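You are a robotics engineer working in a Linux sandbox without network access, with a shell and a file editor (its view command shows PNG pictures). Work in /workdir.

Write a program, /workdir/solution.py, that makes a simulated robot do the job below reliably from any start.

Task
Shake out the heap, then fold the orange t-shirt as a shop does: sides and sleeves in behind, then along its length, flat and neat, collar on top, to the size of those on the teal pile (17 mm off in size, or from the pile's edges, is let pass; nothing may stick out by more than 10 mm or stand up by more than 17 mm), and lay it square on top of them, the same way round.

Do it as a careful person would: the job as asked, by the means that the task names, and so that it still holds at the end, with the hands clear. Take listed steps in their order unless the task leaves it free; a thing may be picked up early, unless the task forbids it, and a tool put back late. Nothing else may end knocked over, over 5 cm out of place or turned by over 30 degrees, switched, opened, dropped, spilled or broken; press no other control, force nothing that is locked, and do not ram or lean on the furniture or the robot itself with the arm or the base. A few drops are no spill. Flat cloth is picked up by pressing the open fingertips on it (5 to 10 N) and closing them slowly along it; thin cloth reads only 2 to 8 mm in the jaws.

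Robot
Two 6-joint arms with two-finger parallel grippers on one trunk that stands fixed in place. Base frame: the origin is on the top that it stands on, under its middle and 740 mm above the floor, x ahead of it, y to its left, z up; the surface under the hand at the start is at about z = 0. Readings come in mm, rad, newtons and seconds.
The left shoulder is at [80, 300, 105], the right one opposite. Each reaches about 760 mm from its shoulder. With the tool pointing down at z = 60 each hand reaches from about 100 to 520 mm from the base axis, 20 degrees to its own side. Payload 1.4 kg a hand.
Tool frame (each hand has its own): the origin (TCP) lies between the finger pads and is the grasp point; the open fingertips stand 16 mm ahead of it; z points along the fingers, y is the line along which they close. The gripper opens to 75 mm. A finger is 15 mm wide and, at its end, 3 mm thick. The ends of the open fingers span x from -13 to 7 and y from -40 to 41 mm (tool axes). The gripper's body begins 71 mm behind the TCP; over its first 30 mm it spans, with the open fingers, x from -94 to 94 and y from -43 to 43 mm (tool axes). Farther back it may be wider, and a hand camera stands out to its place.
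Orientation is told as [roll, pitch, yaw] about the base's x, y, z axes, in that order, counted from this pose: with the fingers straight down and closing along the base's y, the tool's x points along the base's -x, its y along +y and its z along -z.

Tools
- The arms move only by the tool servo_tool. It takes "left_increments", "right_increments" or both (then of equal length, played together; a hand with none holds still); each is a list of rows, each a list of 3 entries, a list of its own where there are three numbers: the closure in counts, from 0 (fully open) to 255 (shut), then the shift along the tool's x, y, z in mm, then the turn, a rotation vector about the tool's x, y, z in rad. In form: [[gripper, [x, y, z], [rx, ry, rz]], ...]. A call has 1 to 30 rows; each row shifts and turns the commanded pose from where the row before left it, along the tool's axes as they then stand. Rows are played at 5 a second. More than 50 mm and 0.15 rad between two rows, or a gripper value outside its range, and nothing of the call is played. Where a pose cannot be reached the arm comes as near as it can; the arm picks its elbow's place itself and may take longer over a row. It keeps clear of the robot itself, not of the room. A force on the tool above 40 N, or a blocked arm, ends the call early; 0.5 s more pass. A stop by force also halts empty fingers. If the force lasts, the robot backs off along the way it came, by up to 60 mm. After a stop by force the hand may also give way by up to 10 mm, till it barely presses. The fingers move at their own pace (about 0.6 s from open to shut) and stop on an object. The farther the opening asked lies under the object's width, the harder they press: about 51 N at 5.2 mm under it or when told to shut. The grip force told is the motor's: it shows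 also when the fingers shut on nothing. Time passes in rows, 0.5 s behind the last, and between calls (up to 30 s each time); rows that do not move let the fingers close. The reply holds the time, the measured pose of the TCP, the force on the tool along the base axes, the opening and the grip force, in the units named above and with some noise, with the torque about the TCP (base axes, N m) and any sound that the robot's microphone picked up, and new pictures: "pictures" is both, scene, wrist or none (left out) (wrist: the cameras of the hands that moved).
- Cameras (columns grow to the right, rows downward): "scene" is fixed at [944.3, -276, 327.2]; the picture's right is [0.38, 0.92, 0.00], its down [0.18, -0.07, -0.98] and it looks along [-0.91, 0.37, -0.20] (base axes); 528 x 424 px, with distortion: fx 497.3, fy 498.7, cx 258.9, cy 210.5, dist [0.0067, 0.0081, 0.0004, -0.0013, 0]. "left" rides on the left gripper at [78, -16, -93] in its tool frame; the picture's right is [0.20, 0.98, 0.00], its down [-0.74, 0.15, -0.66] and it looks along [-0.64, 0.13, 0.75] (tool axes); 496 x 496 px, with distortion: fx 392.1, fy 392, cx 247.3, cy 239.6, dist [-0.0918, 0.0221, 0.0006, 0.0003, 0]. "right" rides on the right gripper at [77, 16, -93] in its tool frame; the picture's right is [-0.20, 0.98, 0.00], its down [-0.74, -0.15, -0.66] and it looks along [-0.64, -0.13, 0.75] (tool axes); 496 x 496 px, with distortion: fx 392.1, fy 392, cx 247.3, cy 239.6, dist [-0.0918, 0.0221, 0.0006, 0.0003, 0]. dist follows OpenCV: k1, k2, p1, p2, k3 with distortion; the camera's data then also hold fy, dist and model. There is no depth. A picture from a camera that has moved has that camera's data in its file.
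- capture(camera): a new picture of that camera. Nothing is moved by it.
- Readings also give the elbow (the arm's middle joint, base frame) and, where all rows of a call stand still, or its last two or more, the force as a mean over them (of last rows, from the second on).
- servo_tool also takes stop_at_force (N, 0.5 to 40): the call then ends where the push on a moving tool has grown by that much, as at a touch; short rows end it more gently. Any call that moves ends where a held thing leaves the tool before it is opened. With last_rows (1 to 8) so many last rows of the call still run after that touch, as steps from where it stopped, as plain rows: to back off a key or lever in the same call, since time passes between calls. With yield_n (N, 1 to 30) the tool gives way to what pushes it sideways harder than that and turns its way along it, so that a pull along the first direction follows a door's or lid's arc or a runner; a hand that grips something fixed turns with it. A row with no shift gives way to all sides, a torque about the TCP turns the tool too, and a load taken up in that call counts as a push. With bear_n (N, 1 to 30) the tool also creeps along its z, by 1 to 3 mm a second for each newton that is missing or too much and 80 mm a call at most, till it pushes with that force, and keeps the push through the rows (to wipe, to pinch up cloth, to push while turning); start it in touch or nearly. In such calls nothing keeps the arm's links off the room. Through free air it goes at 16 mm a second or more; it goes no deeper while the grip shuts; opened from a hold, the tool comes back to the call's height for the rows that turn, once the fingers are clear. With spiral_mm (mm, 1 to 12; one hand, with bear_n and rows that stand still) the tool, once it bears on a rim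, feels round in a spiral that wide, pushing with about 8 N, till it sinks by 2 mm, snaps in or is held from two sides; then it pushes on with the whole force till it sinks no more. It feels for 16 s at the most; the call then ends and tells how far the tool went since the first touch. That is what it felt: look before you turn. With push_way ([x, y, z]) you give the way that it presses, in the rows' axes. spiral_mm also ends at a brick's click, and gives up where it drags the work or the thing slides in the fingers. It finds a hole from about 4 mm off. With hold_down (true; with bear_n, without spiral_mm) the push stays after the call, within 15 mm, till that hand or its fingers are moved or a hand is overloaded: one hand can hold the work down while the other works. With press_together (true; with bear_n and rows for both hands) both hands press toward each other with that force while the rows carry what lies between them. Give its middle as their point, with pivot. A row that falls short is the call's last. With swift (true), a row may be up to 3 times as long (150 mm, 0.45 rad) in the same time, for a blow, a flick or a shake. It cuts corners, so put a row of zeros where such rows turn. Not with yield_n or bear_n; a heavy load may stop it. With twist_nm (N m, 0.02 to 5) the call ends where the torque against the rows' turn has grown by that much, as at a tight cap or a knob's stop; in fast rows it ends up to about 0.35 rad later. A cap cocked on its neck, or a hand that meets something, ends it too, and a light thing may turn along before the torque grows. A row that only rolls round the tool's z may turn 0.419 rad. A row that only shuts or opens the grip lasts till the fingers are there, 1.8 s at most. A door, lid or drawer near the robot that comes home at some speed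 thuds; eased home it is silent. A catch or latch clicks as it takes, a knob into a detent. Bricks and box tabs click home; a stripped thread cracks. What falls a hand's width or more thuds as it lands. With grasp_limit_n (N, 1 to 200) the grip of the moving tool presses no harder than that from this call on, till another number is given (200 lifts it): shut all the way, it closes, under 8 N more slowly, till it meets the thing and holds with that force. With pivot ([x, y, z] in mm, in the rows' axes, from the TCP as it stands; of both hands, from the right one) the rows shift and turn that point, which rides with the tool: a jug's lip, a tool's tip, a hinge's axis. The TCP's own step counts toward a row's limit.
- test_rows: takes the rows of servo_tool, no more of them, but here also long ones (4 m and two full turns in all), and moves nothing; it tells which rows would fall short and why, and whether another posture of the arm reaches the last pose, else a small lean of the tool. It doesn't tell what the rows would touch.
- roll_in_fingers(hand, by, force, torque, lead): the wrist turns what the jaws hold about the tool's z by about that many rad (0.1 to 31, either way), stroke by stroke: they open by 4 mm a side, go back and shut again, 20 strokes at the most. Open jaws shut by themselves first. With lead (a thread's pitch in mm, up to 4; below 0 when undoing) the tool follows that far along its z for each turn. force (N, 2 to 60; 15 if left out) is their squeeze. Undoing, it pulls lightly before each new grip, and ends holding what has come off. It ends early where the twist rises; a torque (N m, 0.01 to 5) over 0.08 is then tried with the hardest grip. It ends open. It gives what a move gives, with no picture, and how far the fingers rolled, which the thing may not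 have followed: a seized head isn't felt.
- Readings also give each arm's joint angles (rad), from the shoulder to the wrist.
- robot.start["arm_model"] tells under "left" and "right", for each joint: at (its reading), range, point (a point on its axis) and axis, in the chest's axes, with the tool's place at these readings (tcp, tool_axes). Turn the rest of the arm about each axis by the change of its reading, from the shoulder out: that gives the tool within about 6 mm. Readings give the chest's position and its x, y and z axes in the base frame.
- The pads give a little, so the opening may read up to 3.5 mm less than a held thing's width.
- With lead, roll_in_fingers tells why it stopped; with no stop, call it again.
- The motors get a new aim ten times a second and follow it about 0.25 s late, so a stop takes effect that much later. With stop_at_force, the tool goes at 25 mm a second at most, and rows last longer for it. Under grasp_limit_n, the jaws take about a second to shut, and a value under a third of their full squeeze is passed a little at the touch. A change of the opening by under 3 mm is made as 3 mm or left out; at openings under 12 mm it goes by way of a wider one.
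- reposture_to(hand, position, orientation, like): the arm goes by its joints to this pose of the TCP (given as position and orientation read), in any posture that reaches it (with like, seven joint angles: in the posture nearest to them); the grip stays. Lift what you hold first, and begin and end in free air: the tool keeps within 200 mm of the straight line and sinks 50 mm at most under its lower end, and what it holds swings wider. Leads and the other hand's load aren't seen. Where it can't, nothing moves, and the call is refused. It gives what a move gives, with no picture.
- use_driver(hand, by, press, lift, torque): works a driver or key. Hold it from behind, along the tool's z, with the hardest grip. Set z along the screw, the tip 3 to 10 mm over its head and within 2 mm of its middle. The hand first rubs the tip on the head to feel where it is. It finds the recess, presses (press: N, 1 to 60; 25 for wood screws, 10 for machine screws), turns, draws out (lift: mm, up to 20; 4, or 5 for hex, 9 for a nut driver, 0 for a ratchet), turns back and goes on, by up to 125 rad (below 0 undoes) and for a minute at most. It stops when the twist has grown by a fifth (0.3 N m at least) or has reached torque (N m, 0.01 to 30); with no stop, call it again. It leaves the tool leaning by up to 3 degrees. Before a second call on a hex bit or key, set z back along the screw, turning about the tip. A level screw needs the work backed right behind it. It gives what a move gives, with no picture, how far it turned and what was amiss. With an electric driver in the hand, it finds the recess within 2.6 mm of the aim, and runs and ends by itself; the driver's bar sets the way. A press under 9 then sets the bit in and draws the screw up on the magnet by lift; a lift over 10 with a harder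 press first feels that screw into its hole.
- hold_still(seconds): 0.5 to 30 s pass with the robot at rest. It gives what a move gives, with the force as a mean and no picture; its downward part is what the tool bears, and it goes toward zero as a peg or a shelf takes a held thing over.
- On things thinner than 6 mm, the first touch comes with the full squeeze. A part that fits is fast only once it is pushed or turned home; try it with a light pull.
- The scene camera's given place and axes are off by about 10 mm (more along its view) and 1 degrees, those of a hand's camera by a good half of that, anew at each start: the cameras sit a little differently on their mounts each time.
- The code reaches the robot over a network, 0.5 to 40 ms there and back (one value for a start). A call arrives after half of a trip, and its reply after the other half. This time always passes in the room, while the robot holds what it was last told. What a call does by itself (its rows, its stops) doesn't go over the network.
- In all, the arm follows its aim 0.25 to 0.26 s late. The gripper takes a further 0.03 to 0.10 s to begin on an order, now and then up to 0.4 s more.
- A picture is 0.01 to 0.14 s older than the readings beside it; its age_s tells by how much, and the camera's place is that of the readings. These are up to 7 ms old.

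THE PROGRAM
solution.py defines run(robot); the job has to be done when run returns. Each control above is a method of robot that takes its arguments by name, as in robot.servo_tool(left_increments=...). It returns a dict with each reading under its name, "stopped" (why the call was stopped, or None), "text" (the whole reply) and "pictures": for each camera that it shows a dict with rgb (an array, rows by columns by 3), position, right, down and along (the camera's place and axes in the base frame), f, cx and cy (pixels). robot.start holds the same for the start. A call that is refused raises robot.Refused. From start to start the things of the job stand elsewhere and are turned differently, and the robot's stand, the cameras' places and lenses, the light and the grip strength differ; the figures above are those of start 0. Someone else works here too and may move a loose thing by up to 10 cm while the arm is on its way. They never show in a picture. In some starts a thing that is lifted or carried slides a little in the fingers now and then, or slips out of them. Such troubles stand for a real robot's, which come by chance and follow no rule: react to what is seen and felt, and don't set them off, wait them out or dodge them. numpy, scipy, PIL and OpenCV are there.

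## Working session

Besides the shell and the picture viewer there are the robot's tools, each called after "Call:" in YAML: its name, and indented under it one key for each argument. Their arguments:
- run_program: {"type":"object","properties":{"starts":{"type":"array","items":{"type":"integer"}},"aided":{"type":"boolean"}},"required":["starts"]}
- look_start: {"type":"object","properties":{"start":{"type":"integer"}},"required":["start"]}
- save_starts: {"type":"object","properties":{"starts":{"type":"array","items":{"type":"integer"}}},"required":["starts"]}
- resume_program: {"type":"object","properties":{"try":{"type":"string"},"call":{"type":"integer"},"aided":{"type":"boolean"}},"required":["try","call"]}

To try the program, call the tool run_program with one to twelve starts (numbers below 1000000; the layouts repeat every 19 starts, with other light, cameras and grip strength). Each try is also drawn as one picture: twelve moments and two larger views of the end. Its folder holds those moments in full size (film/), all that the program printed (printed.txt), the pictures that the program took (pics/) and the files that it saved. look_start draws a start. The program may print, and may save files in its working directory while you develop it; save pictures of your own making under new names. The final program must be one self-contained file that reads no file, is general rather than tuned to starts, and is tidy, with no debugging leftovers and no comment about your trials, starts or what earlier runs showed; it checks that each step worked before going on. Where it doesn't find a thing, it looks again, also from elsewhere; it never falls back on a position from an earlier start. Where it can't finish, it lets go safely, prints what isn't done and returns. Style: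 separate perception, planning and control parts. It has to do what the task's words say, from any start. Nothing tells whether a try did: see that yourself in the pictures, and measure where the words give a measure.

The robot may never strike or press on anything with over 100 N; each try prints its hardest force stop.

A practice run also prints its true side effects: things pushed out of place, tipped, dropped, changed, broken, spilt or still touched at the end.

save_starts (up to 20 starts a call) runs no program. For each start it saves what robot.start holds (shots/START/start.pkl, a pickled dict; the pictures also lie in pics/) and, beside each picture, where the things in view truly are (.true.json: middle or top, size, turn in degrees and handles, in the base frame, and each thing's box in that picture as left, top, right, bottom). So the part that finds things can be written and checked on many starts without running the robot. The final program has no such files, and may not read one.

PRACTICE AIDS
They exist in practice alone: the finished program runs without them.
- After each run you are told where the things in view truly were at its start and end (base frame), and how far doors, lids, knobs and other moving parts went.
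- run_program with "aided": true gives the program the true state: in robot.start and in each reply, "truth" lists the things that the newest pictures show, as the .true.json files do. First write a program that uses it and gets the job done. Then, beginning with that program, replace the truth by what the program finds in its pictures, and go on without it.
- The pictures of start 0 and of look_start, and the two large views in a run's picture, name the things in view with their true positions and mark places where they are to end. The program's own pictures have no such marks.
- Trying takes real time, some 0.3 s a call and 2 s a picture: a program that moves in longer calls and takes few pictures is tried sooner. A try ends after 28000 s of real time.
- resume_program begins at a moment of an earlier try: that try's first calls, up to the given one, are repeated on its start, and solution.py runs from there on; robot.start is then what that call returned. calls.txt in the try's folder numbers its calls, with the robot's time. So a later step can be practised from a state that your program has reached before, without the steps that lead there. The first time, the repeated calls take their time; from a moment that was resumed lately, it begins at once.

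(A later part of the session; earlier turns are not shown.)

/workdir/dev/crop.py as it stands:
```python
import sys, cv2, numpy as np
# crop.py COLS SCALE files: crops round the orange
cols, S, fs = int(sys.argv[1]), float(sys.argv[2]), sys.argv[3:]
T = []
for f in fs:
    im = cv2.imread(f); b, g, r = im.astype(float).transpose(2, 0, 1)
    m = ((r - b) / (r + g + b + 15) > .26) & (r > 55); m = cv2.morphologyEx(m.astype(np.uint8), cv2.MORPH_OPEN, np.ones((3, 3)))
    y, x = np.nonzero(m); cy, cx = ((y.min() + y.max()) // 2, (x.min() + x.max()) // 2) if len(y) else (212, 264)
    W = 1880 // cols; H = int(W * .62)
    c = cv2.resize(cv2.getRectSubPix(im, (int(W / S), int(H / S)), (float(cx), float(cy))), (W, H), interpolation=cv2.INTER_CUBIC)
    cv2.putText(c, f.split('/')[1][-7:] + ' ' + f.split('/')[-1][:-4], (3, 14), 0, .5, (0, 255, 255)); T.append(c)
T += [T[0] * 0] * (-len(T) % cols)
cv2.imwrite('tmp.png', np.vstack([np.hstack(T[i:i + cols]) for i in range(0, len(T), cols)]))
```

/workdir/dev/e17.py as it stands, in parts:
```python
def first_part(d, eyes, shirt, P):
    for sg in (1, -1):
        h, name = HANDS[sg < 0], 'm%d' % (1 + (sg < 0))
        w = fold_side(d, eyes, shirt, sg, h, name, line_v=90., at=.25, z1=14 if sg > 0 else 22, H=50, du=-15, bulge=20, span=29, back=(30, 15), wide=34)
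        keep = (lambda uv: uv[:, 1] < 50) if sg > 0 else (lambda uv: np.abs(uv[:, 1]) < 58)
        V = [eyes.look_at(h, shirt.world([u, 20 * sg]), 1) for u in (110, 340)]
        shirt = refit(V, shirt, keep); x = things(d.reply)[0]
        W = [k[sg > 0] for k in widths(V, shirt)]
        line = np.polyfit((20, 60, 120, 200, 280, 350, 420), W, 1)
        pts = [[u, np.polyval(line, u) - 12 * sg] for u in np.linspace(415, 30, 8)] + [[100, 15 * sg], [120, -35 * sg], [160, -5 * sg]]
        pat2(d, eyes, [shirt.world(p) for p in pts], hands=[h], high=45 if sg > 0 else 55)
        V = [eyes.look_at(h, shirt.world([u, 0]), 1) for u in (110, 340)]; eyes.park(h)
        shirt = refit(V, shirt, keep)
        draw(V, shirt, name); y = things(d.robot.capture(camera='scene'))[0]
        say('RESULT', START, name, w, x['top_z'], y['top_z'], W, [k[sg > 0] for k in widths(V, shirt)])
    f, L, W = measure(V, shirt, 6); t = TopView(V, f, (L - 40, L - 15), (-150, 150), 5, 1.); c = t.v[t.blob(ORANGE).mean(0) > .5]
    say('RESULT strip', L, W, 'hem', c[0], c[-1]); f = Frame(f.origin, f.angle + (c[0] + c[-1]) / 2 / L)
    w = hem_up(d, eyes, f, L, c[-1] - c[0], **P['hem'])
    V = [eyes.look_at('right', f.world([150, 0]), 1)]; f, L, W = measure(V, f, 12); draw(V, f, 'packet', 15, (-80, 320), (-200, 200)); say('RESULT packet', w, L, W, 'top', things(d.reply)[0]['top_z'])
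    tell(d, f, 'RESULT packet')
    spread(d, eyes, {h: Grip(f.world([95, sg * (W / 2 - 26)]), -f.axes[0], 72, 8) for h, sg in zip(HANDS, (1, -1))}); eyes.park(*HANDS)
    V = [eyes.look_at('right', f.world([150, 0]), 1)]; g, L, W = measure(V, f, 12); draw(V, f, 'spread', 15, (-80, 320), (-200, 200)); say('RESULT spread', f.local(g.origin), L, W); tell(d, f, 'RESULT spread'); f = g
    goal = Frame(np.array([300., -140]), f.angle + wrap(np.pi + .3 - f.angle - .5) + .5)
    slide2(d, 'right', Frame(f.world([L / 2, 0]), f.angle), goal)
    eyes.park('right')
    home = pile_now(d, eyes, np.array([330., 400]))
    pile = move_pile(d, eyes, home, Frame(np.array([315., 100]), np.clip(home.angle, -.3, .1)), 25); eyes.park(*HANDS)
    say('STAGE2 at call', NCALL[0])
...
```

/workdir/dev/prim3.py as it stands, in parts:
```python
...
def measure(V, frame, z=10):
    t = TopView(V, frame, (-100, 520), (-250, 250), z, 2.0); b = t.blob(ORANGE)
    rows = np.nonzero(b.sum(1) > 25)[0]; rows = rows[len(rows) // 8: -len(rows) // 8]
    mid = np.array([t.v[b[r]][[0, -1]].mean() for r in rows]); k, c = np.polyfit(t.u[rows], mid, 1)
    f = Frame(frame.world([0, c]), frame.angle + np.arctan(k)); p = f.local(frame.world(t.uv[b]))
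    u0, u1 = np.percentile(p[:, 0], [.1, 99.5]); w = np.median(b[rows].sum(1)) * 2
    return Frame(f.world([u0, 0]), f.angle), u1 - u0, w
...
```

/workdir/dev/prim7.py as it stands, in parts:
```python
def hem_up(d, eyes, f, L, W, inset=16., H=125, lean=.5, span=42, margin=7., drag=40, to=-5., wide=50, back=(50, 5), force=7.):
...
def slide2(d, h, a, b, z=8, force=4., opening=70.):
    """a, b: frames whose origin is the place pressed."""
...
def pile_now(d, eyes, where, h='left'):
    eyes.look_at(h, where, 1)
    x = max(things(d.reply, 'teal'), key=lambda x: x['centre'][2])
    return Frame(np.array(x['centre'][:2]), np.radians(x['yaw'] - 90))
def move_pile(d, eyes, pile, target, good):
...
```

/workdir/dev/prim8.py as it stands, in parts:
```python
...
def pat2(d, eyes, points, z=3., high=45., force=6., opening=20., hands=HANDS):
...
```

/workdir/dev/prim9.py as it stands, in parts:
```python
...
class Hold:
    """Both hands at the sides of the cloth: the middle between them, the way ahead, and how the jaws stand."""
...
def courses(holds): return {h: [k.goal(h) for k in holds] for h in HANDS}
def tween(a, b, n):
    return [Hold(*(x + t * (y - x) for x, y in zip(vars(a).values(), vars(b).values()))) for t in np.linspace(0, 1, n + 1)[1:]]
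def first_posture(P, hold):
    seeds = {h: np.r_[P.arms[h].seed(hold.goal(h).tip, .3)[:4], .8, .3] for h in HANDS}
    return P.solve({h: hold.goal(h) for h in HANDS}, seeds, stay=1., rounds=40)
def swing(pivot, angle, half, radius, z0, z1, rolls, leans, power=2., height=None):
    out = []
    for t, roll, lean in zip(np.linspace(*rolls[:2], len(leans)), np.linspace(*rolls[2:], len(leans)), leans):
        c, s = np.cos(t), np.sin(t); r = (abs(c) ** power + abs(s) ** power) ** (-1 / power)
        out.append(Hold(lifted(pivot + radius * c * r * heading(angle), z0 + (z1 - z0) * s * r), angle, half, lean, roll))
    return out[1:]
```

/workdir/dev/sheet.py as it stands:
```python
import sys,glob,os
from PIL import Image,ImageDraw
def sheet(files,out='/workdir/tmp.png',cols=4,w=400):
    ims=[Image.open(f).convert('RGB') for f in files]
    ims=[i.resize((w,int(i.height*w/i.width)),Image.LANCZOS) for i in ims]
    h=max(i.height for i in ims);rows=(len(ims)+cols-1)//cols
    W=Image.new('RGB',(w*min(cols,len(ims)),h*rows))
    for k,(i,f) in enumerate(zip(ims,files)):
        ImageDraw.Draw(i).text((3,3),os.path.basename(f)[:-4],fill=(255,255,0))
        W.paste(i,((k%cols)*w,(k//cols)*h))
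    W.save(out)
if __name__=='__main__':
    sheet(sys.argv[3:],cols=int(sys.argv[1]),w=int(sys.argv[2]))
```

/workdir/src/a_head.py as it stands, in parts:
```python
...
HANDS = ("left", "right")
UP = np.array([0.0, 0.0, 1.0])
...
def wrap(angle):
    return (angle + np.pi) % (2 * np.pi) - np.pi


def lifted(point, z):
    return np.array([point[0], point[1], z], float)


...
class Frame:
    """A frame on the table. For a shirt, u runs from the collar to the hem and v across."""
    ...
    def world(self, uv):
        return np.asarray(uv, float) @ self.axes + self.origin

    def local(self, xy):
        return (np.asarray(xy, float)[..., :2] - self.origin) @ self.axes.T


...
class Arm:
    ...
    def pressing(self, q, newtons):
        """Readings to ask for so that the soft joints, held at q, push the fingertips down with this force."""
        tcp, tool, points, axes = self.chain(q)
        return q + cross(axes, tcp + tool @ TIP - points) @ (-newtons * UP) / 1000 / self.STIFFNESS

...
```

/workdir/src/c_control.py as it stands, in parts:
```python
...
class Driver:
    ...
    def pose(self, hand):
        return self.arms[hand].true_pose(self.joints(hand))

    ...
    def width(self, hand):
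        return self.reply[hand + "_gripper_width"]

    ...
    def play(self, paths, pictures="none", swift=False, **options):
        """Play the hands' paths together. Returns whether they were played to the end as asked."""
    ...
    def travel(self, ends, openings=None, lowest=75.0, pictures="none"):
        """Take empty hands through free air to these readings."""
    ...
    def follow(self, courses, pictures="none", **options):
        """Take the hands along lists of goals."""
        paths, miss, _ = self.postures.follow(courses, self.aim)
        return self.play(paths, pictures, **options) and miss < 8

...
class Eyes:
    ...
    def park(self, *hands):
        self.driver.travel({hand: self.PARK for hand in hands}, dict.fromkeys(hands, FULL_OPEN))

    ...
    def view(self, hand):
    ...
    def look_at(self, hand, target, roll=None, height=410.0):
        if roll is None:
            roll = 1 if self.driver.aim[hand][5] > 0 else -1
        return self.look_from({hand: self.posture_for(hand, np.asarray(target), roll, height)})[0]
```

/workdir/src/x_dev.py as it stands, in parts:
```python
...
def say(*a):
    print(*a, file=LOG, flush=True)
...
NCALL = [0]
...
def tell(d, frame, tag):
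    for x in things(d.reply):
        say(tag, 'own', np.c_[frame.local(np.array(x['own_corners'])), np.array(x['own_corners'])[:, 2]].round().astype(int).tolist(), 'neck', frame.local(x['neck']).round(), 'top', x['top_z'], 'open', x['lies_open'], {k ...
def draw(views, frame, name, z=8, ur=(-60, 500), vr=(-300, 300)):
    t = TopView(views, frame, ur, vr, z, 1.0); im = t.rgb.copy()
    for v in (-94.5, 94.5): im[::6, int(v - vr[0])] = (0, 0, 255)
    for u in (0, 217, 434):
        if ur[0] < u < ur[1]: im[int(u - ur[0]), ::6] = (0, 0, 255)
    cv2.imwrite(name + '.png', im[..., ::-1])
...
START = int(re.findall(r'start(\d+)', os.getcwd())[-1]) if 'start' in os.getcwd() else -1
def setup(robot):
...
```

```bash
cd /workdir && cat >> dev/prim9.py <<'EOF'
def jaw_hold(centre, angle, low_half, z, lean, opening, roll=0.):
    """The hold at which the lower fingertips are low_half from the middle, at height z."""
    return Hold(lifted(centre, z + opening / 2 * np.sin(lean)), angle, low_half - opening / 2 * np.cos(lean), lean, roll, opening)
def low_tips(d, centre, angle):
    out = []
    for h in HANDS:
        tip, tool = d.pose(h); low = tip - np.sign(tool[2, 1]) * tool[:, 1] * d.width(h) / 2
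        out.append(np.r_[Frame(centre, angle).local(low), low[2], d.width(h)].round(1).tolist())
    return out
def scoop(d, centre, angle, W, lean=.95, depth=20., opening=60., force=2., gap=14., z=1., pics='both'):
    P = d.postures; at = lambda s, k: jaw_hold(centre, angle, W / 2 - s, z + k, lean, opening)
    q, miss, cost = first_posture(P, at(-gap, 70)); say('scoop', miss, cost)
    d.travel(q, dict.fromkeys(HANDS, opening), lowest=90)
    d.follow(courses([at(-gap, k) for k in (45, 25, 10, 2)]))
    paths, miss, _ = P.follow(courses([at(s, 0) for s in np.r_[-gap, np.linspace(-gap, depth, 8), depth]]), d.aim)
    d.play({h: [(d.arms[h].pressing(x, force), w) for x, w in paths[h]] for h in HANDS}, pics); say('   low', low_tips(d, centre, angle))
    k = at(depth, 4); shut = Hold(k.middle, angle, k.half, lean)
    d.follow(courses([k, k] + tween(k, shut, 5) + [shut]), pics); say('   shut', low_tips(d, centre, angle))
    return shut
def slide_out(d, k, opening=26., out=55., pics='both'):
    wide = Hold(k.middle + opening / 2 * np.sin(k.lean) * UP, k.angle, k.half - opening / 2 * np.cos(k.lean), k.lean, k.roll, opening)
    away = Hold(wide.middle + 4 * UP, k.angle, wide.half + out, k.lean, k.roll, opening)
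    d.follow(courses(tween(k, wide, 2) + [wide]), pics)
    d.follow(courses(tween(wide, away, 6) + tween(away, Hold(away.middle + 70 * UP, k.angle, away.half + 10, k.lean, k.roll, opening), 2)), pics)
EOF
cat > dev/e18.py <<'EOF'
def packet(d, eyes, f, name, z=12):
    V = [eyes.look_at('right', f.world([110, 0]), 1)]; eyes.park('right'); f, L, W = measure(V, f, z); f, L, W = measure(V, f, z)
    draw(V, f, name, z + 3, (-80, 320), (-200, 200)); say('RESULT', name, f.origin, f.angle, L, W); tell(d, f, 'RESULT ' + name)
    return f, L, W
def run(robot):
    d, eyes, shirt = setup(robot)
    f = Frame(np.array([300., -140]), np.pi + .2); f = Frame(f.world([-110, 0]), f.angle)
    f, L, W = packet(d, eyes, f, 'turned'); a = wrap(f.angle - np.pi); uc = 45; R = L - uc
    k = scoop(d, f.world([uc, 0]), a, W); tell(d, f, 'scooped'); half = k.half + 4
    goal = Frame(np.array([215., 10]), 0.05); zt = 0
    up = swing(f.world([L - 10, 0]), a, half, R - 10, 28, R + 15, (0, np.pi / 2, 0, 1.2), np.linspace(.95, 1.25, 13))
    top = Hold(lifted(goal.world([L + 5, 0]), zt + R + 20), goal.angle, half, 1.35, np.pi / 2)
    down = swing(goal.world([L + 5, 0]), goal.angle, half, R + 5, zt + 26, zt + R, (np.pi / 2, np.pi, np.pi / 2, np.pi - .1), np.linspace(1.35, 1.05, 19), 1.8)
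    for name, holds in (('up', up), ('over', tween(up[-1], top, 10)), ('down1', down[:9]), ('down2', down[9:])):
        d.follow(courses(holds), 'both'); tell(d, goal, name)
    slide_out(d, down[-1]); eyes.park(*HANDS)
    f, L, W = packet(d, eyes, goal, 'flipped'); say('place', goal.local(f.origin), f.angle - goal.angle)
    k = scoop(d, f.world([L / 2 - 8, 0]), f.angle, W); tell(d, f, 'scooped')
    goal = Frame(np.array([260., -60]), -0.1)
    high = Hold(lifted(k.middle, 110), k.angle, k.half + 4, .95); over = Hold(lifted(goal.world([L / 2 - 8, 0]), 110), goal.angle, k.half + 4, .95); low = Hold(lifted(over.middle, 26), goal.angle, k.half + 4, 1.05)
    for name, holds in (('up', tween(k, high, 6)), ('over', tween(high, over, 6)), ('down', tween(over, low, 8))):
        d.follow(courses(holds), 'both'); tell(d, goal, name)
    slide_out(d, low); eyes.park(*HANDS)
    f, L, W = packet(d, eyes, goal, 'carried'); say('place', goal.local(f.origin), f.angle - goal.angle)
EOF
dev/mk.sh dev/prim2.py dev/prim3.py dev/prim6.py dev/prim7.py dev/prim8.py dev/prim9.py dev/e18.py
```

```text
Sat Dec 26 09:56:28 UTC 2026
```

Call:
resume_program:
  try: "023_start2"
  call: 55
  aided: true

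```text
start 2: the program ran to its end; ended at 214 s after 27 calls; force stops 0; side effects: none; picture: runs/025_start2/film.png
truly, at the start (base frame, mm): orange t-shirt middle [288.0, -26.0, 2.0], its own corners (two of the hem, then the upper outer ends) [[514.0, 147.0, 2.0], [524.0, -186.0, 2.0], [181.0, -282.0, 3.0], [166.0, 223.0, 3.0]], the middle of its top edge [85.0, -32.0, 2.0], 100% lying open; folded teal t-shirt middle [337.0, 416.0, 31.0], turned 76.0 degrees; folded teal t-shirt middle [328.0, 416.0, 10.0], turned 73.0 degrees
truly, at the end (base frame, mm): orange t-shirt middle [367.0, -71.0, 20.0], its own corners (two of the hem, then the upper outer ends) [[273.0, -119.0, 2.0], [291.0, 4.0, 1.0], [339.0, -113.0, 21.0], [354.0, -35.0, 27.0]], the middle of its top edge [271.0, -57.0, 20.0], 22% lying open; folded teal t-shirt middle [337.0, 416.0, 31.0], turned 76.0 degrees; folded teal t-shirt middle [328.0, 416.0, 10.0], turned 73.0 degrees
```

```bash
cd /workdir && R=$(ls -d runs/* | tail -1); echo $R; grep -v -E '^  \[.*[0-9] $' $R/log.txt | cut -c1-190; python3 dev/crop.py 5 1.7 $R/pics/*scene.png; cp tmp.png tmp1.png; python3 dev/sheet.py 3 450 $R/turned.png $R/flipped.png $R/carried.png
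```

```text
runs/025_start2
RESULT turned [ 406.  -108.9] 3.384395487581453 217.6413422689068 174.0
RESULT turned own [[28, 59, 25], [31, -73, 27], [81, 45, 14], [82, -44, 11]] neck [ 5. -4.] top 37.0 open 0.27 {}
scoop 54.26961316832311 1.5116358725870416
   low [[2.3, 76.2, 2.9, 59.8], [9.2, -82.5, 4.2, 59.5]]
   shut [[1.9, 51.2, 32.8, 8.2], [3.4, -51.3, 29.4, 7.5]]
scooped own [[31, 48, 33], [30, -51, 41], [82, 44, 17], [81, -36, 18]] neck [ 6. -2.] top 56.0 open 0.23 {}
up own [[-6, -209, 193], [-22, -115, 202], [-21, -217, 133], [-32, -135, 140]] neck [  37. -157.] top 228.0 open 0.09 {}
over own [[222, -53, 202], [220, 56, 208], [226, -45, 132], [222, 36, 143]] neck [267.   6.] top 236.0 open 0.08 {}
down1 own [[104, -49, 130], [95, 54, 137], [137, -45, 71], [135, 41, 74]] neck [122.  -1.] top 156.0 open 0.16 {}
down2 own [[54, -48, 29], [40, 51, 35], [111, -43, 12], [108, 42, 19]] neck [40. -2.] top 54.0 open 0.22 {}
RESULT flipped [233.6   9.2] 0.10993776626337963 203.98078934007629 166.0
RESULT flipped own [[19, -54, 8], [17, 56, 6], [88, -46, 13], [92, 39, 20]] neck [17.  4.] top 52.0 open 0.23 {}
place [18.5 -1.7] 0.05993776626337963
scoop 0.0009648537837989296 0.0345240808834222
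   low [[2.4, 69.1, 4.3, 59.8], [4.1, -64.6, 3.8, 59.8]]
   shut [[1.6, 46.7, 30.8, 6.1], [3.2, -47.4, 27.0, 7.8]]
scooped own [[20, -55, 7], [19, 57, 6], [85, -42, 27], [93, 29, 26]] neck [17.  3.] top 54.0 open 0.21 {}
up own [[21, 19, 44], [-6, 133, 43], [54, 41, 102], [48, 115, 102]] neck [-17.  75.] top 129.0 open 0.19 {}
over own [[46, -56, 48], [42, 63, 47], [83, -41, 106], [90, 36, 110]] neck [21.  7.] top 137.0 open 0.19 {}
down own [[23, -59, 2], [29, 66, 1], [86, -42, 29], [92, 32, 30]] neck [14.  2.] top 54.0 open 0.2 {}
RESULT carried [261.9 -61.7] -0.09402445475770745 197.81081959284936 172.0
RESULT carried own [[16, -56, 2], [23, 68, 1], [82, -44, 21], [89, 35, 27]] neck [9. 6.] top 53.0 open 0.22 {}
place [ 2.1 -1.5] 0.00597554524229256
```

View /workdir/tmp1.png

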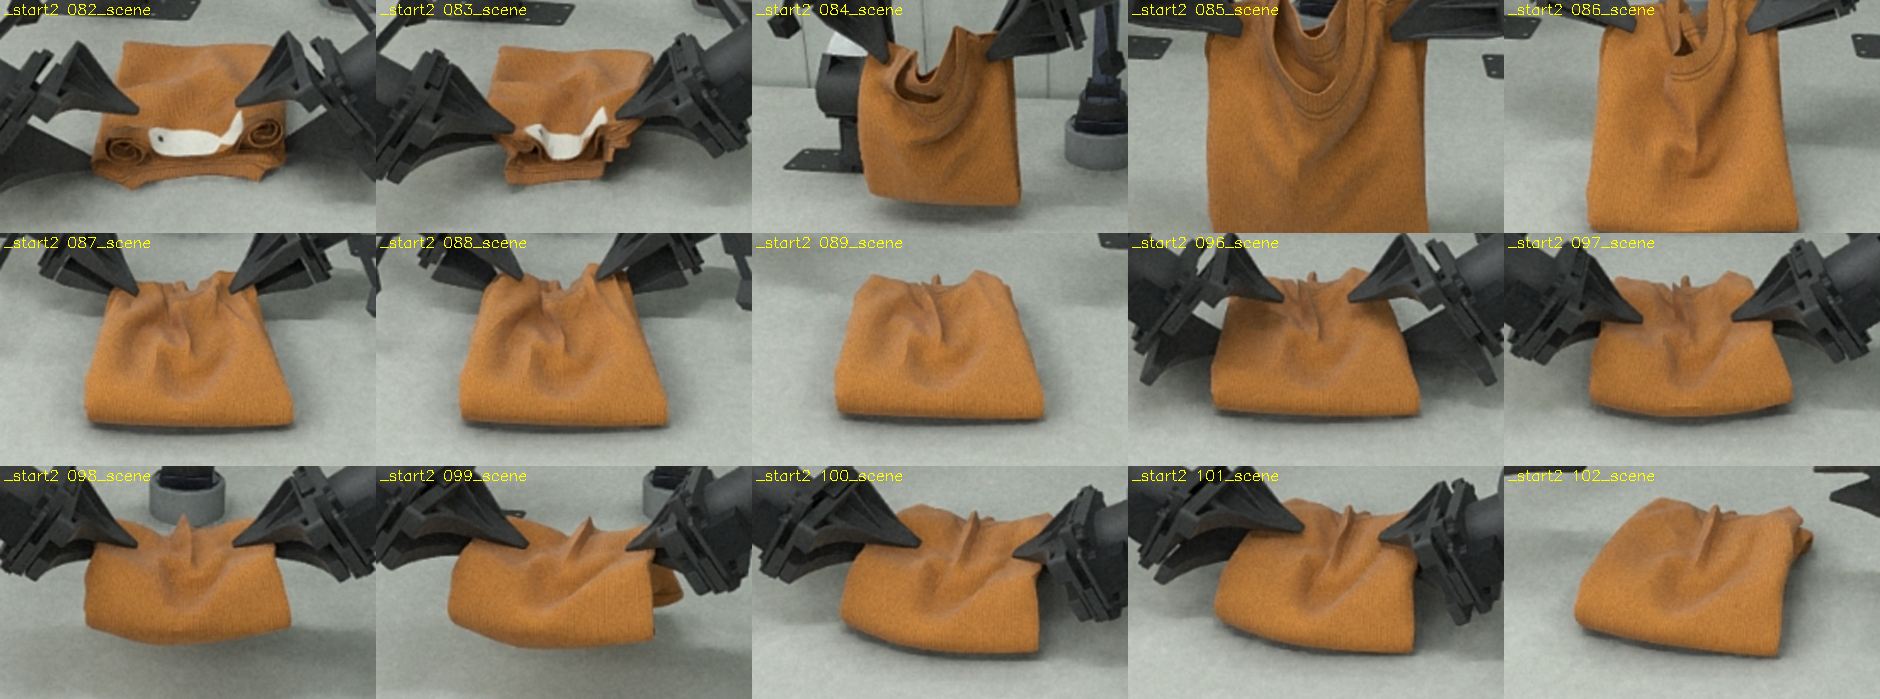

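View /workdir/tmp.png

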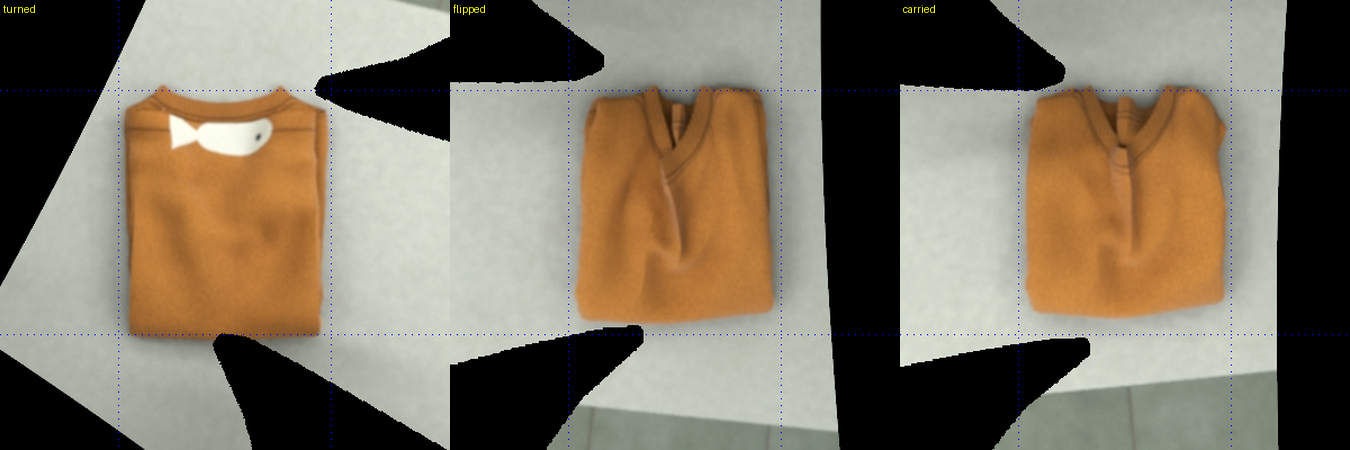

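```bash
cd /workdir && cat >> dev/prim9.py <<'EOF'
def scoop(d, centre, angle, W, lean=.95, depth=22., opening=56., force=2., gap=14., z=1., bite=20., pics='both'):
    P = d.postures; at = lambda s, k: jaw_hold(centre, angle, W / 2 - s, z + k, lean, opening)
    q, miss, cost = first_posture(P, at(-gap - 10, 70)); say('scoop', miss, cost)
    d.travel(q, dict.fromkeys(HANDS, opening), lowest=90)
    d.follow(courses([at(-gap, k) for k in (45, 25, 10, 2)]))
    paths, miss, _ = P.follow(courses([at(s, 0) for s in np.r_[-gap, np.linspace(-gap, depth, 8), depth]]), d.aim)
    d.play({h: [(d.arms[h].pressing(x, force), w) for x, w in paths[h]] for h in HANDS}, pics); say('   low', low_tips(d, centre, angle), W / 2)
    k = at(depth, 3); shut = Hold(lifted(centre, 20), angle, W / 2 - depth - 3, lean); taut = Hold(lifted(centre, 26), angle, W / 2 - bite, lean)
    d.follow(courses([k] + tween(k, shut, 6) + [shut] + tween(shut, taut, 2)), pics); say('   shut', low_tips(d, centre, angle))
    return taut
def hem_flip(d, eyes, f, L, W, uc=30., drag=100., to=20., H=150., bite=18., depth=22., zend=30., out={}):
    k = scoop(d, f.world([L - uc, 0]), f.angle, W, bite=bite, depth=depth); tell(d, f, 'hem scooped')
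    a, b = L - uc + drag, drag + to + uc; piv, R = f.world([(a + b) / 2, 0]), (a - b) / 2
    far = Hold(lifted(f.world([a, 0]), 30), f.angle, k.half, 1.)
    up = swing(piv, f.angle, k.half, R, 30, H, (0, np.pi / 2, 0, 1.7), np.linspace(1, 1.3, 13))
    down = swing(piv, f.angle, k.half, R, zend, H, (np.pi / 2, np.pi, 1.7, np.pi - .15), np.linspace(1.3, 1.05, 15))
    for name, holds in (('drag', tween(k, far, 7)), ('up', up), ('down', down)):
        d.follow(courses(holds), 'both'); tell(d, f, 'hem ' + name)
    say('   end', low_tips(d, f.origin, f.angle)); slide_out(d, down[-1], **out); eyes.park(*HANDS)
def lay(d, eyes, f, L, W, goal, uc=45., bite=18., depth=22., close=226., over=8., zend=24., out={}):
    a = wrap(f.angle - np.pi); R = L - uc; zt = 42
    k = scoop(d, f.world([uc, 0]), a, W, bite=bite, depth=depth); tell(d, f, 'scooped'); half = k.half
    up = swing(f.world([L - 30, 0]), a, half, R - 30, 26, R + 45, (0, np.pi / 2, 0, 1.1), np.linspace(.95, 1.2, 13))
    top = Hold(lifted(goal.world([close + over, 0]), zt + R + 25), goal.angle, half, 1.35, np.pi / 2)
    down = swing(goal.world([close + over, 0]), goal.angle, half, R + over, zt + zend, zt + R, (np.pi / 2, np.pi, np.pi / 2, np.pi - .1), np.linspace(1.35, 1.2, 19), 1.8)
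    for name, holds in (('up', up), ('over', tween(up[-1], top, 12)), ('down1', down[:9]), ('down2', down[9:])):
        d.follow(courses(holds), 'both'); tell(d, goal, name)
    say('   end', low_tips(d, goal.origin, goal.angle), 'want', close - R, half); slide_out(d, down[-1], **out); eyes.park(*HANDS)
EOF
python3 - <<'EOF'
s=open('/workdir/dev/e17.py').read()
s=s[:s.index("    w = hem_up(")]
s+='''    say('STAGE1 at call', NCALL[0], f.origin, f.angle)
    hem_flip(d, eyes, f, L, c[-1] - c[0], **P['hem'])
    f, L, W = packet(d, eyes, Frame(f.world([100, 0]), f.angle), 'packet')
    goal = Frame(np.array([375., -235]), f.angle + wrap(np.pi + .15 - f.angle - .5) + .5)
    slide2(d, 'right', Frame(f.world([L / 2, 0]), f.angle), goal)
    eyes.park('right')
    home = pile_now(d, eyes, np.array([330., 400]))
    pile = move_pile(d, eyes, home, Frame(np.array([335., 55]), np.clip(home.angle, 0.05, .2)), 20); eyes.park(*HANDS)
    say('STAGE2 at call', NCALL[0])
def packet(d, eyes, f, name, z=12):
    V = [eyes.look_at('right', f.world([110, 0]), 1)]; eyes.park('right'); f, L, W = measure(V, f, z); f, L, W = measure(V, f, z)
    draw(V, f, name, z + 3, (-80, 320), (-200, 200)); say('RESULT', name, f.origin, f.angle, L, W); tell(d, f, 'RESULT ' + name)
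    return f, L, W
def second_part(d, eyes, P):
    f = Frame(np.array([375., -235]), np.pi + .05); f = Frame(f.world([-110, 0]), f.angle)
    f, L, W = packet(d, eyes, f, 'turned')
    pile = pile_now(d, eyes, np.array([335., 55])); eyes.park('left')
    collar = Frame(pile.world([-114.5, 0]), pile.angle)
    lay(d, eyes, f, L, W, collar, **P['lay'])
    V = [eyes.look_at('left', pile.origin, 1)]; draw(V, collar, 'laid', 55, (-80, 320), (-200, 200)); tell(d, collar, 'RESULT laid')
    pat2(d, eyes, [collar.world([u, v]) for u, vs in ((205, (-70, 70)), (130, (70, -70)), (45, (-70, 0, 70))) for v in vs], z=52, high=60, hands=['left'])
    moved = pile_now(d, eyes, pile.origin); draw([eyes.view('left')], collar, 'patted', 55, (-80, 320), (-200, 200)); tell(d, collar, 'RESULT patted'); say('RESULT pile moved', pile.local(moved.origin), moved.angle - pile.angle)
    eyes.park(*HANDS)
def run(robot):
    d, eyes, shirt = setup(robot)
    P = {2: dict(hem=dict(), lay=dict()),
         5: dict(hem=dict(bite=14, depth=18), lay=dict(bite=14, depth=18)),
         12: dict(hem=dict(bite=14, H=130), lay=dict(bite=14, uc=55)),
         17: dict(hem=dict(uc=24, bite=20, depth=26), lay=dict(bite=18, depth=26, uc=38))}[START]
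    if robot.start['clock'] == 0: first_part(d, eyes, shirt, P)
    second_part(d, eyes, P)
'''
open('/workdir/dev/e19.py','w').write(s)
EOF
dev/mk.sh dev/prim2.py dev/prim3.py dev/prim6.py dev/prim7.py dev/prim8.py dev/prim9.py dev/e19.py
```

```text
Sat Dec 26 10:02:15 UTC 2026
```

Call:
run_program:
  starts: [2,5,12,17]
  aided: true

```text
start 2: the program ran to its end; ended at 244 s after 90 calls; force stops 1, the hardest at 40 N; side effects: tee pile was pushed out of place; picture: runs/026_start2/film.png
truly, at the start (base frame, mm): orange t-shirt middle [288.0, -26.0, 2.0], its own corners (two of the hem, then the upper outer ends) [[514.0, 147.0, 2.0], [524.0, -186.0, 2.0], [181.0, -282.0, 3.0], [166.0, 223.0, 3.0]], the middle of its top edge [85.0, -32.0, 2.0], 100% lying open; folded teal t-shirt middle [337.0, 416.0, 31.0], turned 76.0 degrees; folded teal t-shirt middle [328.0, 416.0, 10.0], turned 73.0 degrees
truly, at the end (base frame, mm): orange t-shirt middle [355.0, 59.0, 54.0], its own corners (two of the hem, then the upper outer ends) [[271.0, 2.0, 47.0], [274.0, 118.0, 47.0], [340.0, 11.0, 48.0], [332.0, 110.0, 57.0]], the middle of its top edge [270.0, 58.0, 47.0], 26% lying open; folded teal t-shirt middle [341.0, 57.0, 31.0], turned 92.0 degrees; folded teal t-shirt middle [324.0, 52.0, 10.0], turned 92.0 degrees

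start 5: the program ran to its end; ended at 233 s after 85 calls; force stops 0; side effects: tee pile was pushed out of place; picture: runs/026_start5/film.png
truly, at the start (base frame, mm): orange t-shirt middle [277.0, 8.0, 2.0], its own corners (two of the hem, then the upper outer ends) [[502.0, 183.0, 2.0], [514.0, -150.0, 2.0], [171.0, -249.0, 3.0], [153.0, 256.0, 3.0]], the middle of its top edge [74.0, 0.0, 2.0], 100% lying open; folded teal t-shirt middle [352.0, 366.0, 31.0], turned 92.0 degrees; folded teal t-shirt middle [342.0, 361.0, 10.0], turned 90.0 degrees
truly, at the end (base frame, mm): orange t-shirt middle [367.0, 76.0, 57.0], its own corners (two of the hem, then the upper outer ends) [[248.0, -18.0, 53.0], [257.0, 95.0, 52.0], [350.0, 17.0, 47.0], [344.0, 122.0, 68.0]], the middle of its top edge [321.0, 140.0, 68.0], 28% lying open; folded teal t-shirt middle [343.0, 54.0, 31.0], turned 92.0 degrees; folded teal t-shirt middle [333.0, 56.0, 10.0], turned 94.0 degrees

start 12: the program ran to its end; ended at 242 s after 89 calls; force stops 3, the hardest at 40 N; side effects: tee pile was pushed out of place; tee pile was pushed out of place; picture: runs/026_start12/film.png
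truly, at the start (base frame, mm): orange t-shirt middle [294.0, -8.0, 2.0], its own corners (two of the hem, then the upper outer ends) [[543.0, 131.0, 2.0], [505.0, -200.0, 2.0], [152.0, -246.0, 3.0], [208.0, 255.0, 3.0]], the middle of its top edge [92.0, 14.0, 2.0], 100% lying open; folded teal t-shirt middle [400.0, 511.0, 31.0], turned 73.0 degrees; folded teal t-shirt middle [390.0, 510.0, 10.0], turned 71.0 degrees
truly, at the end (base frame, mm): orange t-shirt middle [363.0, -235.0, 12.0], its own corners (two of the hem, then the upper outer ends) [[440.0, -317.0, 19.0], [453.0, -188.0, 25.0], [406.0, -290.0, 14.0], [421.0, -192.0, 8.0]], the middle of its top edge [485.0, -223.0, 2.0], 29% lying open; folded teal t-shirt middle [338.0, 186.0, 10.0], turned 89.0 degrees; folded teal t-shirt middle [352.0, 60.0, 25.0], turned 91.0 degrees

start 17: the program ran to its end; ended at 242 s after 90 calls; force stops 2, the hardest at 40 N; side effects: tee pile was pushed out of place; picture: runs/026_start17/film.png
truly, at the start (base frame, mm): orange t-shirt middle [282.0, -1.0, 2.0], its own corners (two of the hem, then the upper outer ends) [[512.0, 167.0, 2.0], [515.0, -165.0, 2.0], [169.0, -254.0, 3.0], [165.0, 250.0, 3.0]], the middle of its top edge [79.0, -3.0, 2.0], 100% lying open; folded teal t-shirt middle [344.0, 417.0, 31.0], turned 72.0 degrees; folded teal t-shirt middle [335.0, 415.0, 10.0], turned 69.0 degrees
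truly, at the end (base frame, mm): orange t-shirt middle [379.0, 37.0, 56.0], its own corners (two of the hem, then the upper outer ends) [[269.0, 46.0, 52.0], [263.0, 96.0, 51.0], [354.0, -1.0, 57.0], [412.0, 25.0, 81.0]], the middle of its top edge [363.0, -35.0, 78.0], 30% lying open; folded teal t-shirt middle [341.0, 62.0, 31.0], turned 97.0 degrees; folded teal t-shirt middle [326.0, 55.0, 10.0], turned 97.0 degrees
```

```bash
cd /workdir && python3 dev/sheet.py 5 350 $(for s in 2 5 12 17; do for n in m2 packet turned laid patted; do echo runs/026_start$s/$n.png; done; done) && for s in 2 5 12 17; do echo == $s; grep -v -E '^  \[.*[0-9] $' runs/026_start$s/log.txt | sed -n '/RESULT strip/,$p' | grep -E 'RESULT|FAIL|low|shut|end|scoop |STAGE|down' | cut -c1-170; done
```

```text
== 2
RESULT strip 433.4704799651466 168.0 hem -83.0 82.0
STAGE1 at call 37 [ 71.2 -35.6] 0.0388826989244708
scoop 0.0006210829134300076 0.07310302943819723
  [40] scoop<hem_flip     t=104.2 real=322 l aim[475.2  33.7  24.4] off[0. 0. 0.] z[  5 -80 -60] F[0.8 0.7 1.5] w=55.8 FAIL stopped in row 10 (left hand): the force on th
  [40] scoop<hem_flip     t=104.2 real=322 r aim[482.7 -85.1  24.1] off[0. 0. 0.] z[  0  79 -61] F[ 0.3 -0.7 -0.2] w=56.1 FAIL stopped in row 10 (left hand): the force on
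   low [[3.2, 70.4, 2.1, 55.8], [5.1, -82.7, 1.9, 56.1]] 82.5
   shut [[-1.0, 65.6, 19.9, 3.7], [0.8, -65.5, 21.5, 3.7]]
hem down own [[144, 54, 29], [152, -47, 26], [179, 55, 16], [181, -54, 5]] neck [105.   5.] top 44.0 open 0.27 {}
   end [[151.7, 66.4, 30.0, 3.4], [150.4, -64.3, 28.6, 3.4]]
RESULT packet [164.9 -29.5] 0.03549204434536635 231.98757856539225 184.0
RESULT packet own [[46, 57, 21], [54, -62, 21], [85, 55, 15], [87, -57, 7]] neck [11.  2.] top 36.0 open 0.28 {}
STAGE2 at call 68
RESULT turned [ 494.5 -223.5] 3.1912433574378003 225.99337099615107 184.0
RESULT turned own [[40, 53, 20], [47, -65, 20], [80, 53, 15], [81, -59, 6]] neck [5. 1.] top 36.0 open 0.28 {}
scoop 0.13209916974374983 12.13924290609855
   low [[6.9, 82.7, 1.0, 55.8], [6.0, -87.9, 2.2, 55.8]] 92.0
   shut [[-0.5, 72.7, 15.9, 5.4], [0.3, -71.1, 19.6, 5.8]]
down1 own [[106, -56, 165], [111, 70, 166], [134, -48, 102], [154, 49, 122]] neck [117.  18.] top 220.0 open 0.18 {}
down2 own [[52, -55, 64], [56, 71, 64], [114, -50, 46], [111, 54, 62]] neck [61. 13.] top 88.0 open 0.24 {}
   end [[40.3, 72.1, 66.9, 4.8], [43.6, -70.8, 67.5, 5.4]] want 45.00662900384893 74.0
RESULT laid own [[42, -52, 47], [51, 63, 49], [114, -50, 46], [110, 54, 62]] neck [50. 11.] top 83.0 open 0.25 {}
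RESULT patted own [[43, -53, 47], [50, 63, 47], [112, -46, 48], [107, 53, 57]] neck [44.  3.] top 75.0 open 0.26 {}
RESULT pile moved [0. 0.] 0.0
== 5
RESULT strip 433.6835750919933 182.0 hem -93.0 88.0
STAGE1 at call 37 [68.  -1.7] 0.06123831058680018
scoop 0.0013441438464281696 0.11356796169433277
   low [[2.0, 78.4, 0.5, 55.4], [4.0, -80.1, 1.2, 55.9]] 90.5
   shut [[-1.2, 76.9, 21.2, 2.5], [-0.4, -75.9, 25.4, 3.6]]
  [43] follow<hem_flip    t=113.0 real=404 l aim[389.4  96.8 143.5] off[0. 0. 0.] z[  6 -96 -28] F[ 1.   0.6 -0.9] w=2.3 FAIL stopped in row 15 (right hand): the arm was 
  [43] follow<hem_flip    t=113.0 real=404 r aim[392.7 -62.2 132.5] off[0. 0. 0.] z[ -7  96 -28] F[-1.9  1.  -1.1] w=3.6 FAIL stopped in row 15 (right hand): the arm was 
hem down own [[129, 57, 12], [134, -65, 5], [201, 31, 11], [220, -86, 11]] neck [125. -36.] top 45.0 open 0.29 {}
   end [[152.1, 76.6, 30.7, 2.3], [157.3, -75.8, 33.5, 3.6]]
RESULT packet [181.7  -9.8] 0.0922286294606088 220.10950874241965 212.0
RESULT packet own [[19, 73, 9], [18, -50, 4], [90, 44, 11], [105, -74, 11]] neck [ 11. -21.] top 39.0 open 0.29 {}
STAGE2 at call 63
RESULT turned [ 493.3 -233. ] 3.161592266592011 218.111059803839 210.0
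RESULT turned own [[14, 72, 8], [15, -52, 4], [83, 43, 12], [103, -74, 11]] neck [  8. -23.] top 38.0 open 0.3 {}
scoop 0.16849538027450348 15.914602012154049
   low [[7.2, 98.9, -0.2, 55.9], [10.9, -97.0, 4.9, 56.1]] 105.0
   shut [[-2.2, 88.5, 16.7, 6.3], [6.4, -85.4, 27.4, 3.8]]
down1 own [[112, -59, 194], [110, 53, 188], [148, -29, 100], [147, 79, 117]] neck [142.  96.] top 201.0 open 0.2 {}
down2 own [[40, -59, 83], [46, 53, 84], [116, -30, 48], [113, 76, 74]] neck [89. 92.] top 102.0 open 0.25 {}
   end [[48.7, 88.1, 65.6, 5.5], [55.6, -86.1, 73.1, 3.8]] want 52.888940196161 91.0
RESULT laid own [[17, -59, 54], [28, 50, 53], [116, -30, 47], [114, 75, 73]] neck [90. 93.] top 101.0 open 0.28 {}
RESULT patted own [[16, -68, 53], [29, 45, 52], [119, -36, 47], [117, 69, 68]] neck [95. 88.] top 89.0 open 0.28 {}
RESULT pile moved [-1.  1.] 0.0
== 12
RESULT strip 431.7588285413522 170.0 hem -86.0 84.0
STAGE1 at call 37 [76.6  5.3] -0.10085709845201174
scoop 0.0009055438456432728 0.08107567526237411
   low [[8.5, 78.7, 2.6, 55.9], [-0.2, -65.9, -0.1, 55.9]] 85.0
   shut [[1.5, 72.2, 23.5, 3.6], [-0.2, -71.6, 21.5, 3.9]]
hem down own [[144, 44, 30], [130, -62, 23], [171, 43, 11], [163, -55, 6]] neck [ 96. -32.] top 44.0 open 0.29 {}
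   end [[151.0, 72.0, 31.0, 3.4], [149.7, -72.3, 29.5, 3.7]]
RESULT packet [157.3 -25.9] 0.03456872762098197 238.74721950818906 191.0
RESULT packet own [[63, 84, 18], [41, -45, 26], [96, 54, 13], [74, -44, 8]] neck [ 11. -11.] top 38.0 open 0.3 {}
  [59] follow<push        t=159.3 real=608 l aim[367.6 459.4  19.5] off[0. 0. 0.] z[ -2 -29 -96] F[-1.  -0.5 -1.1] w=74.5 FAIL stopped in row 22 (left hand): the force on
  [60] follow<push        t=161.1 real=610 l aim[369.2 276.3  26.1] off[0. 0. 0.] z[  2 -27 -96] F[-1.1 -0.9  0.6] w=74.5 FAIL stopped in row 7 (left hand): the force on 
STAGE2 at call 67
RESULT turned [ 492.5 -232.1] 3.2111289957010474 234.43673160729185 192.0
RESULT turned own [[59, 86, 13], [37, -44, 26], [90, 52, 14], [69, -45, 9]] neck [  6. -10.] top 37.0 open 0.3 {}
scoop 0.14630399259695692 12.424331129783319
   low [[11.9, 91.8, 1.3, 55.4], [1.5, -92.5, 0.0, 55.9]] 96.0
  [75] follow<scoop       t=195.9 real=668 l aim[ 439.9 -168.4   26.8] off[0. 0. 0.] z[  8 -80 -60] F[-0.3  1.   0.2] w=46.6 FAIL stopped in row 2 (right hand): the force
  [75] follow<scoop       t=195.9 real=668 r aim[ 442.9 -304.7   23.4] off[0. 0. 0.] z[ -2  79 -61] F[-0.3  1.1  1. ] w=56.3 FAIL stopped in row 2 (right hand): the force
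   shut [[6.9, 81.1, 8.1, 46.6], [0.9, -86.3, 1.2, 56.3]]
down1 own [[195, -380, 19], [210, -252, 25], [161, -353, 14], [178, -255, 8]] neck [ 242. -287.] top 37.0 open 0.29 {}
down2 own [[195, -380, 19], [210, -252, 25], [161, -353, 14], [178, -255, 8]] neck [ 242. -287.] top 37.0 open 0.29 {}
   end [[47.8, 81.9, 69.0, 0.0], [48.8, -83.0, 64.9, 0.0]] want 46.56326839270815 82.0
RESULT laid own [[195, -380, 19], [210, -252, 25], [161, -353, 14], [178, -255, 8]] neck [ 242. -287.] top 37.0 open 0.29 {}
RESULT patted own [[195, -380, 19], [210, -252, 25], [161, -353, 14], [178, -255, 8]] neck [ 242. -287.] top 37.0 open 0.29 {}
RESULT pile moved [-1. -2.] 0.0
== 17
RESULT strip 432.53177462007864 180.0 hem -90.0 88.0
STAGE1 at call 37 [70.9 -6.3] 0.013109313888412227
scoop 0.0009768126250743062 0.08693900351567689
  [40] scoop<hem_flip     t=103.2 real=311 l aim[484.3  63.4  23.6] off[0. 0. 0.] z[  4 -80 -60] F[-1.  -0.1  0.5] w=55.8 FAIL stopped in row 10 (right hand): the force o
  [40] scoop<hem_flip     t=103.2 real=311 r aim[485.9 -68.4  23.4] off[0. 0. 0.] z[  1  79 -61] F[ 0.1 -1.3  2.6] w=55.4 FAIL stopped in row 10 (right hand): the force o
   low [[6.0, 81.2, 1.4, 55.8], [5.2, -84.4, 1.4, 55.4]] 89.0
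   shut [[-1.0, 70.9, 21.3, 3.3], [1.0, -69.9, 23.4, 3.6]]
hem down own [[150, 45, 29], [134, -50, 14], [220, 89, 12], [205, -23, 6]] neck [132.  37.] top 41.0 open 0.29 {}
   end [[141.9, 69.9, 31.0, 3.3], [143.6, -71.1, 30.1, 3.6]]
RESULT packet [185.    9.3] 0.0016321619714158141 223.90003863503338 206.0
RESULT packet own [[24, 38, 18], [21, -65, 11], [105, 78, 13], [91, -36, 6]] neck [17. 23.] top 37.0 open 0.3 {}
STAGE2 at call 68
RESULT turned [ 480.8 -235.8] 3.197491781116423 214.002810093371 206.0
RESULT turned own [[14, 31, 15], [14, -72, 9], [94, 75, 12], [86, -39, 5]] neck [ 9. 18.] top 36.0 open 0.29 {}
scoop 0.17931087939874005 14.695670346506299
  [75] scoop<lay          t=195.2 real=663 l aim[ 446.5 -159.7   22.1] off[0. 0. 0.] z[  6 -79 -60] F[ 1.9 -0.2  1.7] w=55.4 FAIL stopped in row 10 (right hand): the forc
  [75] scoop<lay          t=195.2 real=663 r aim[ 451.  -326.6   25.6] off[0. 0. 0.] z[  7  77 -64] F[ 2.2 -1.3  1. ] w=55.4 FAIL stopped in row 10 (right hand): the forc
   low [[7.4, 94.7, 0.0, 55.4], [3.7, -106.8, 4.4, 55.4]] 103.0
   shut [[-1.9, 83.9, 17.8, 3.6], [-1.9, -80.7, 19.9, 4.0]]
down1 own [[124, -34, 193], [117, 39, 175], [140, -68, 108], [216, -52, 103]] neck [ 162. -100.] top 195.0 open 0.22 {}
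down2 own [[44, -30, 90], [57, 40, 75], [118, -67, 61], [176, -43, 92]] neck [122. -98.] top 97.0 open 0.28 {}
   end [[47.1, 84.4, 67.6, 3.6], [47.8, -82.5, 69.8, 3.6]] want 49.99718990662899 85.0
RESULT laid own [[38, -7, 57], [43, 41, 51], [119, -65, 60], [178, -42, 91]] neck [122. -97.] top 95.0 open 0.29 {}
RESULT patted own [[41, -7, 52], [41, 43, 51], [120, -64, 57], [180, -45, 81]] neck [125. -99.] top 86.0 open 0.3 {}
RESULT pile moved [0. 0.] 0.0
```

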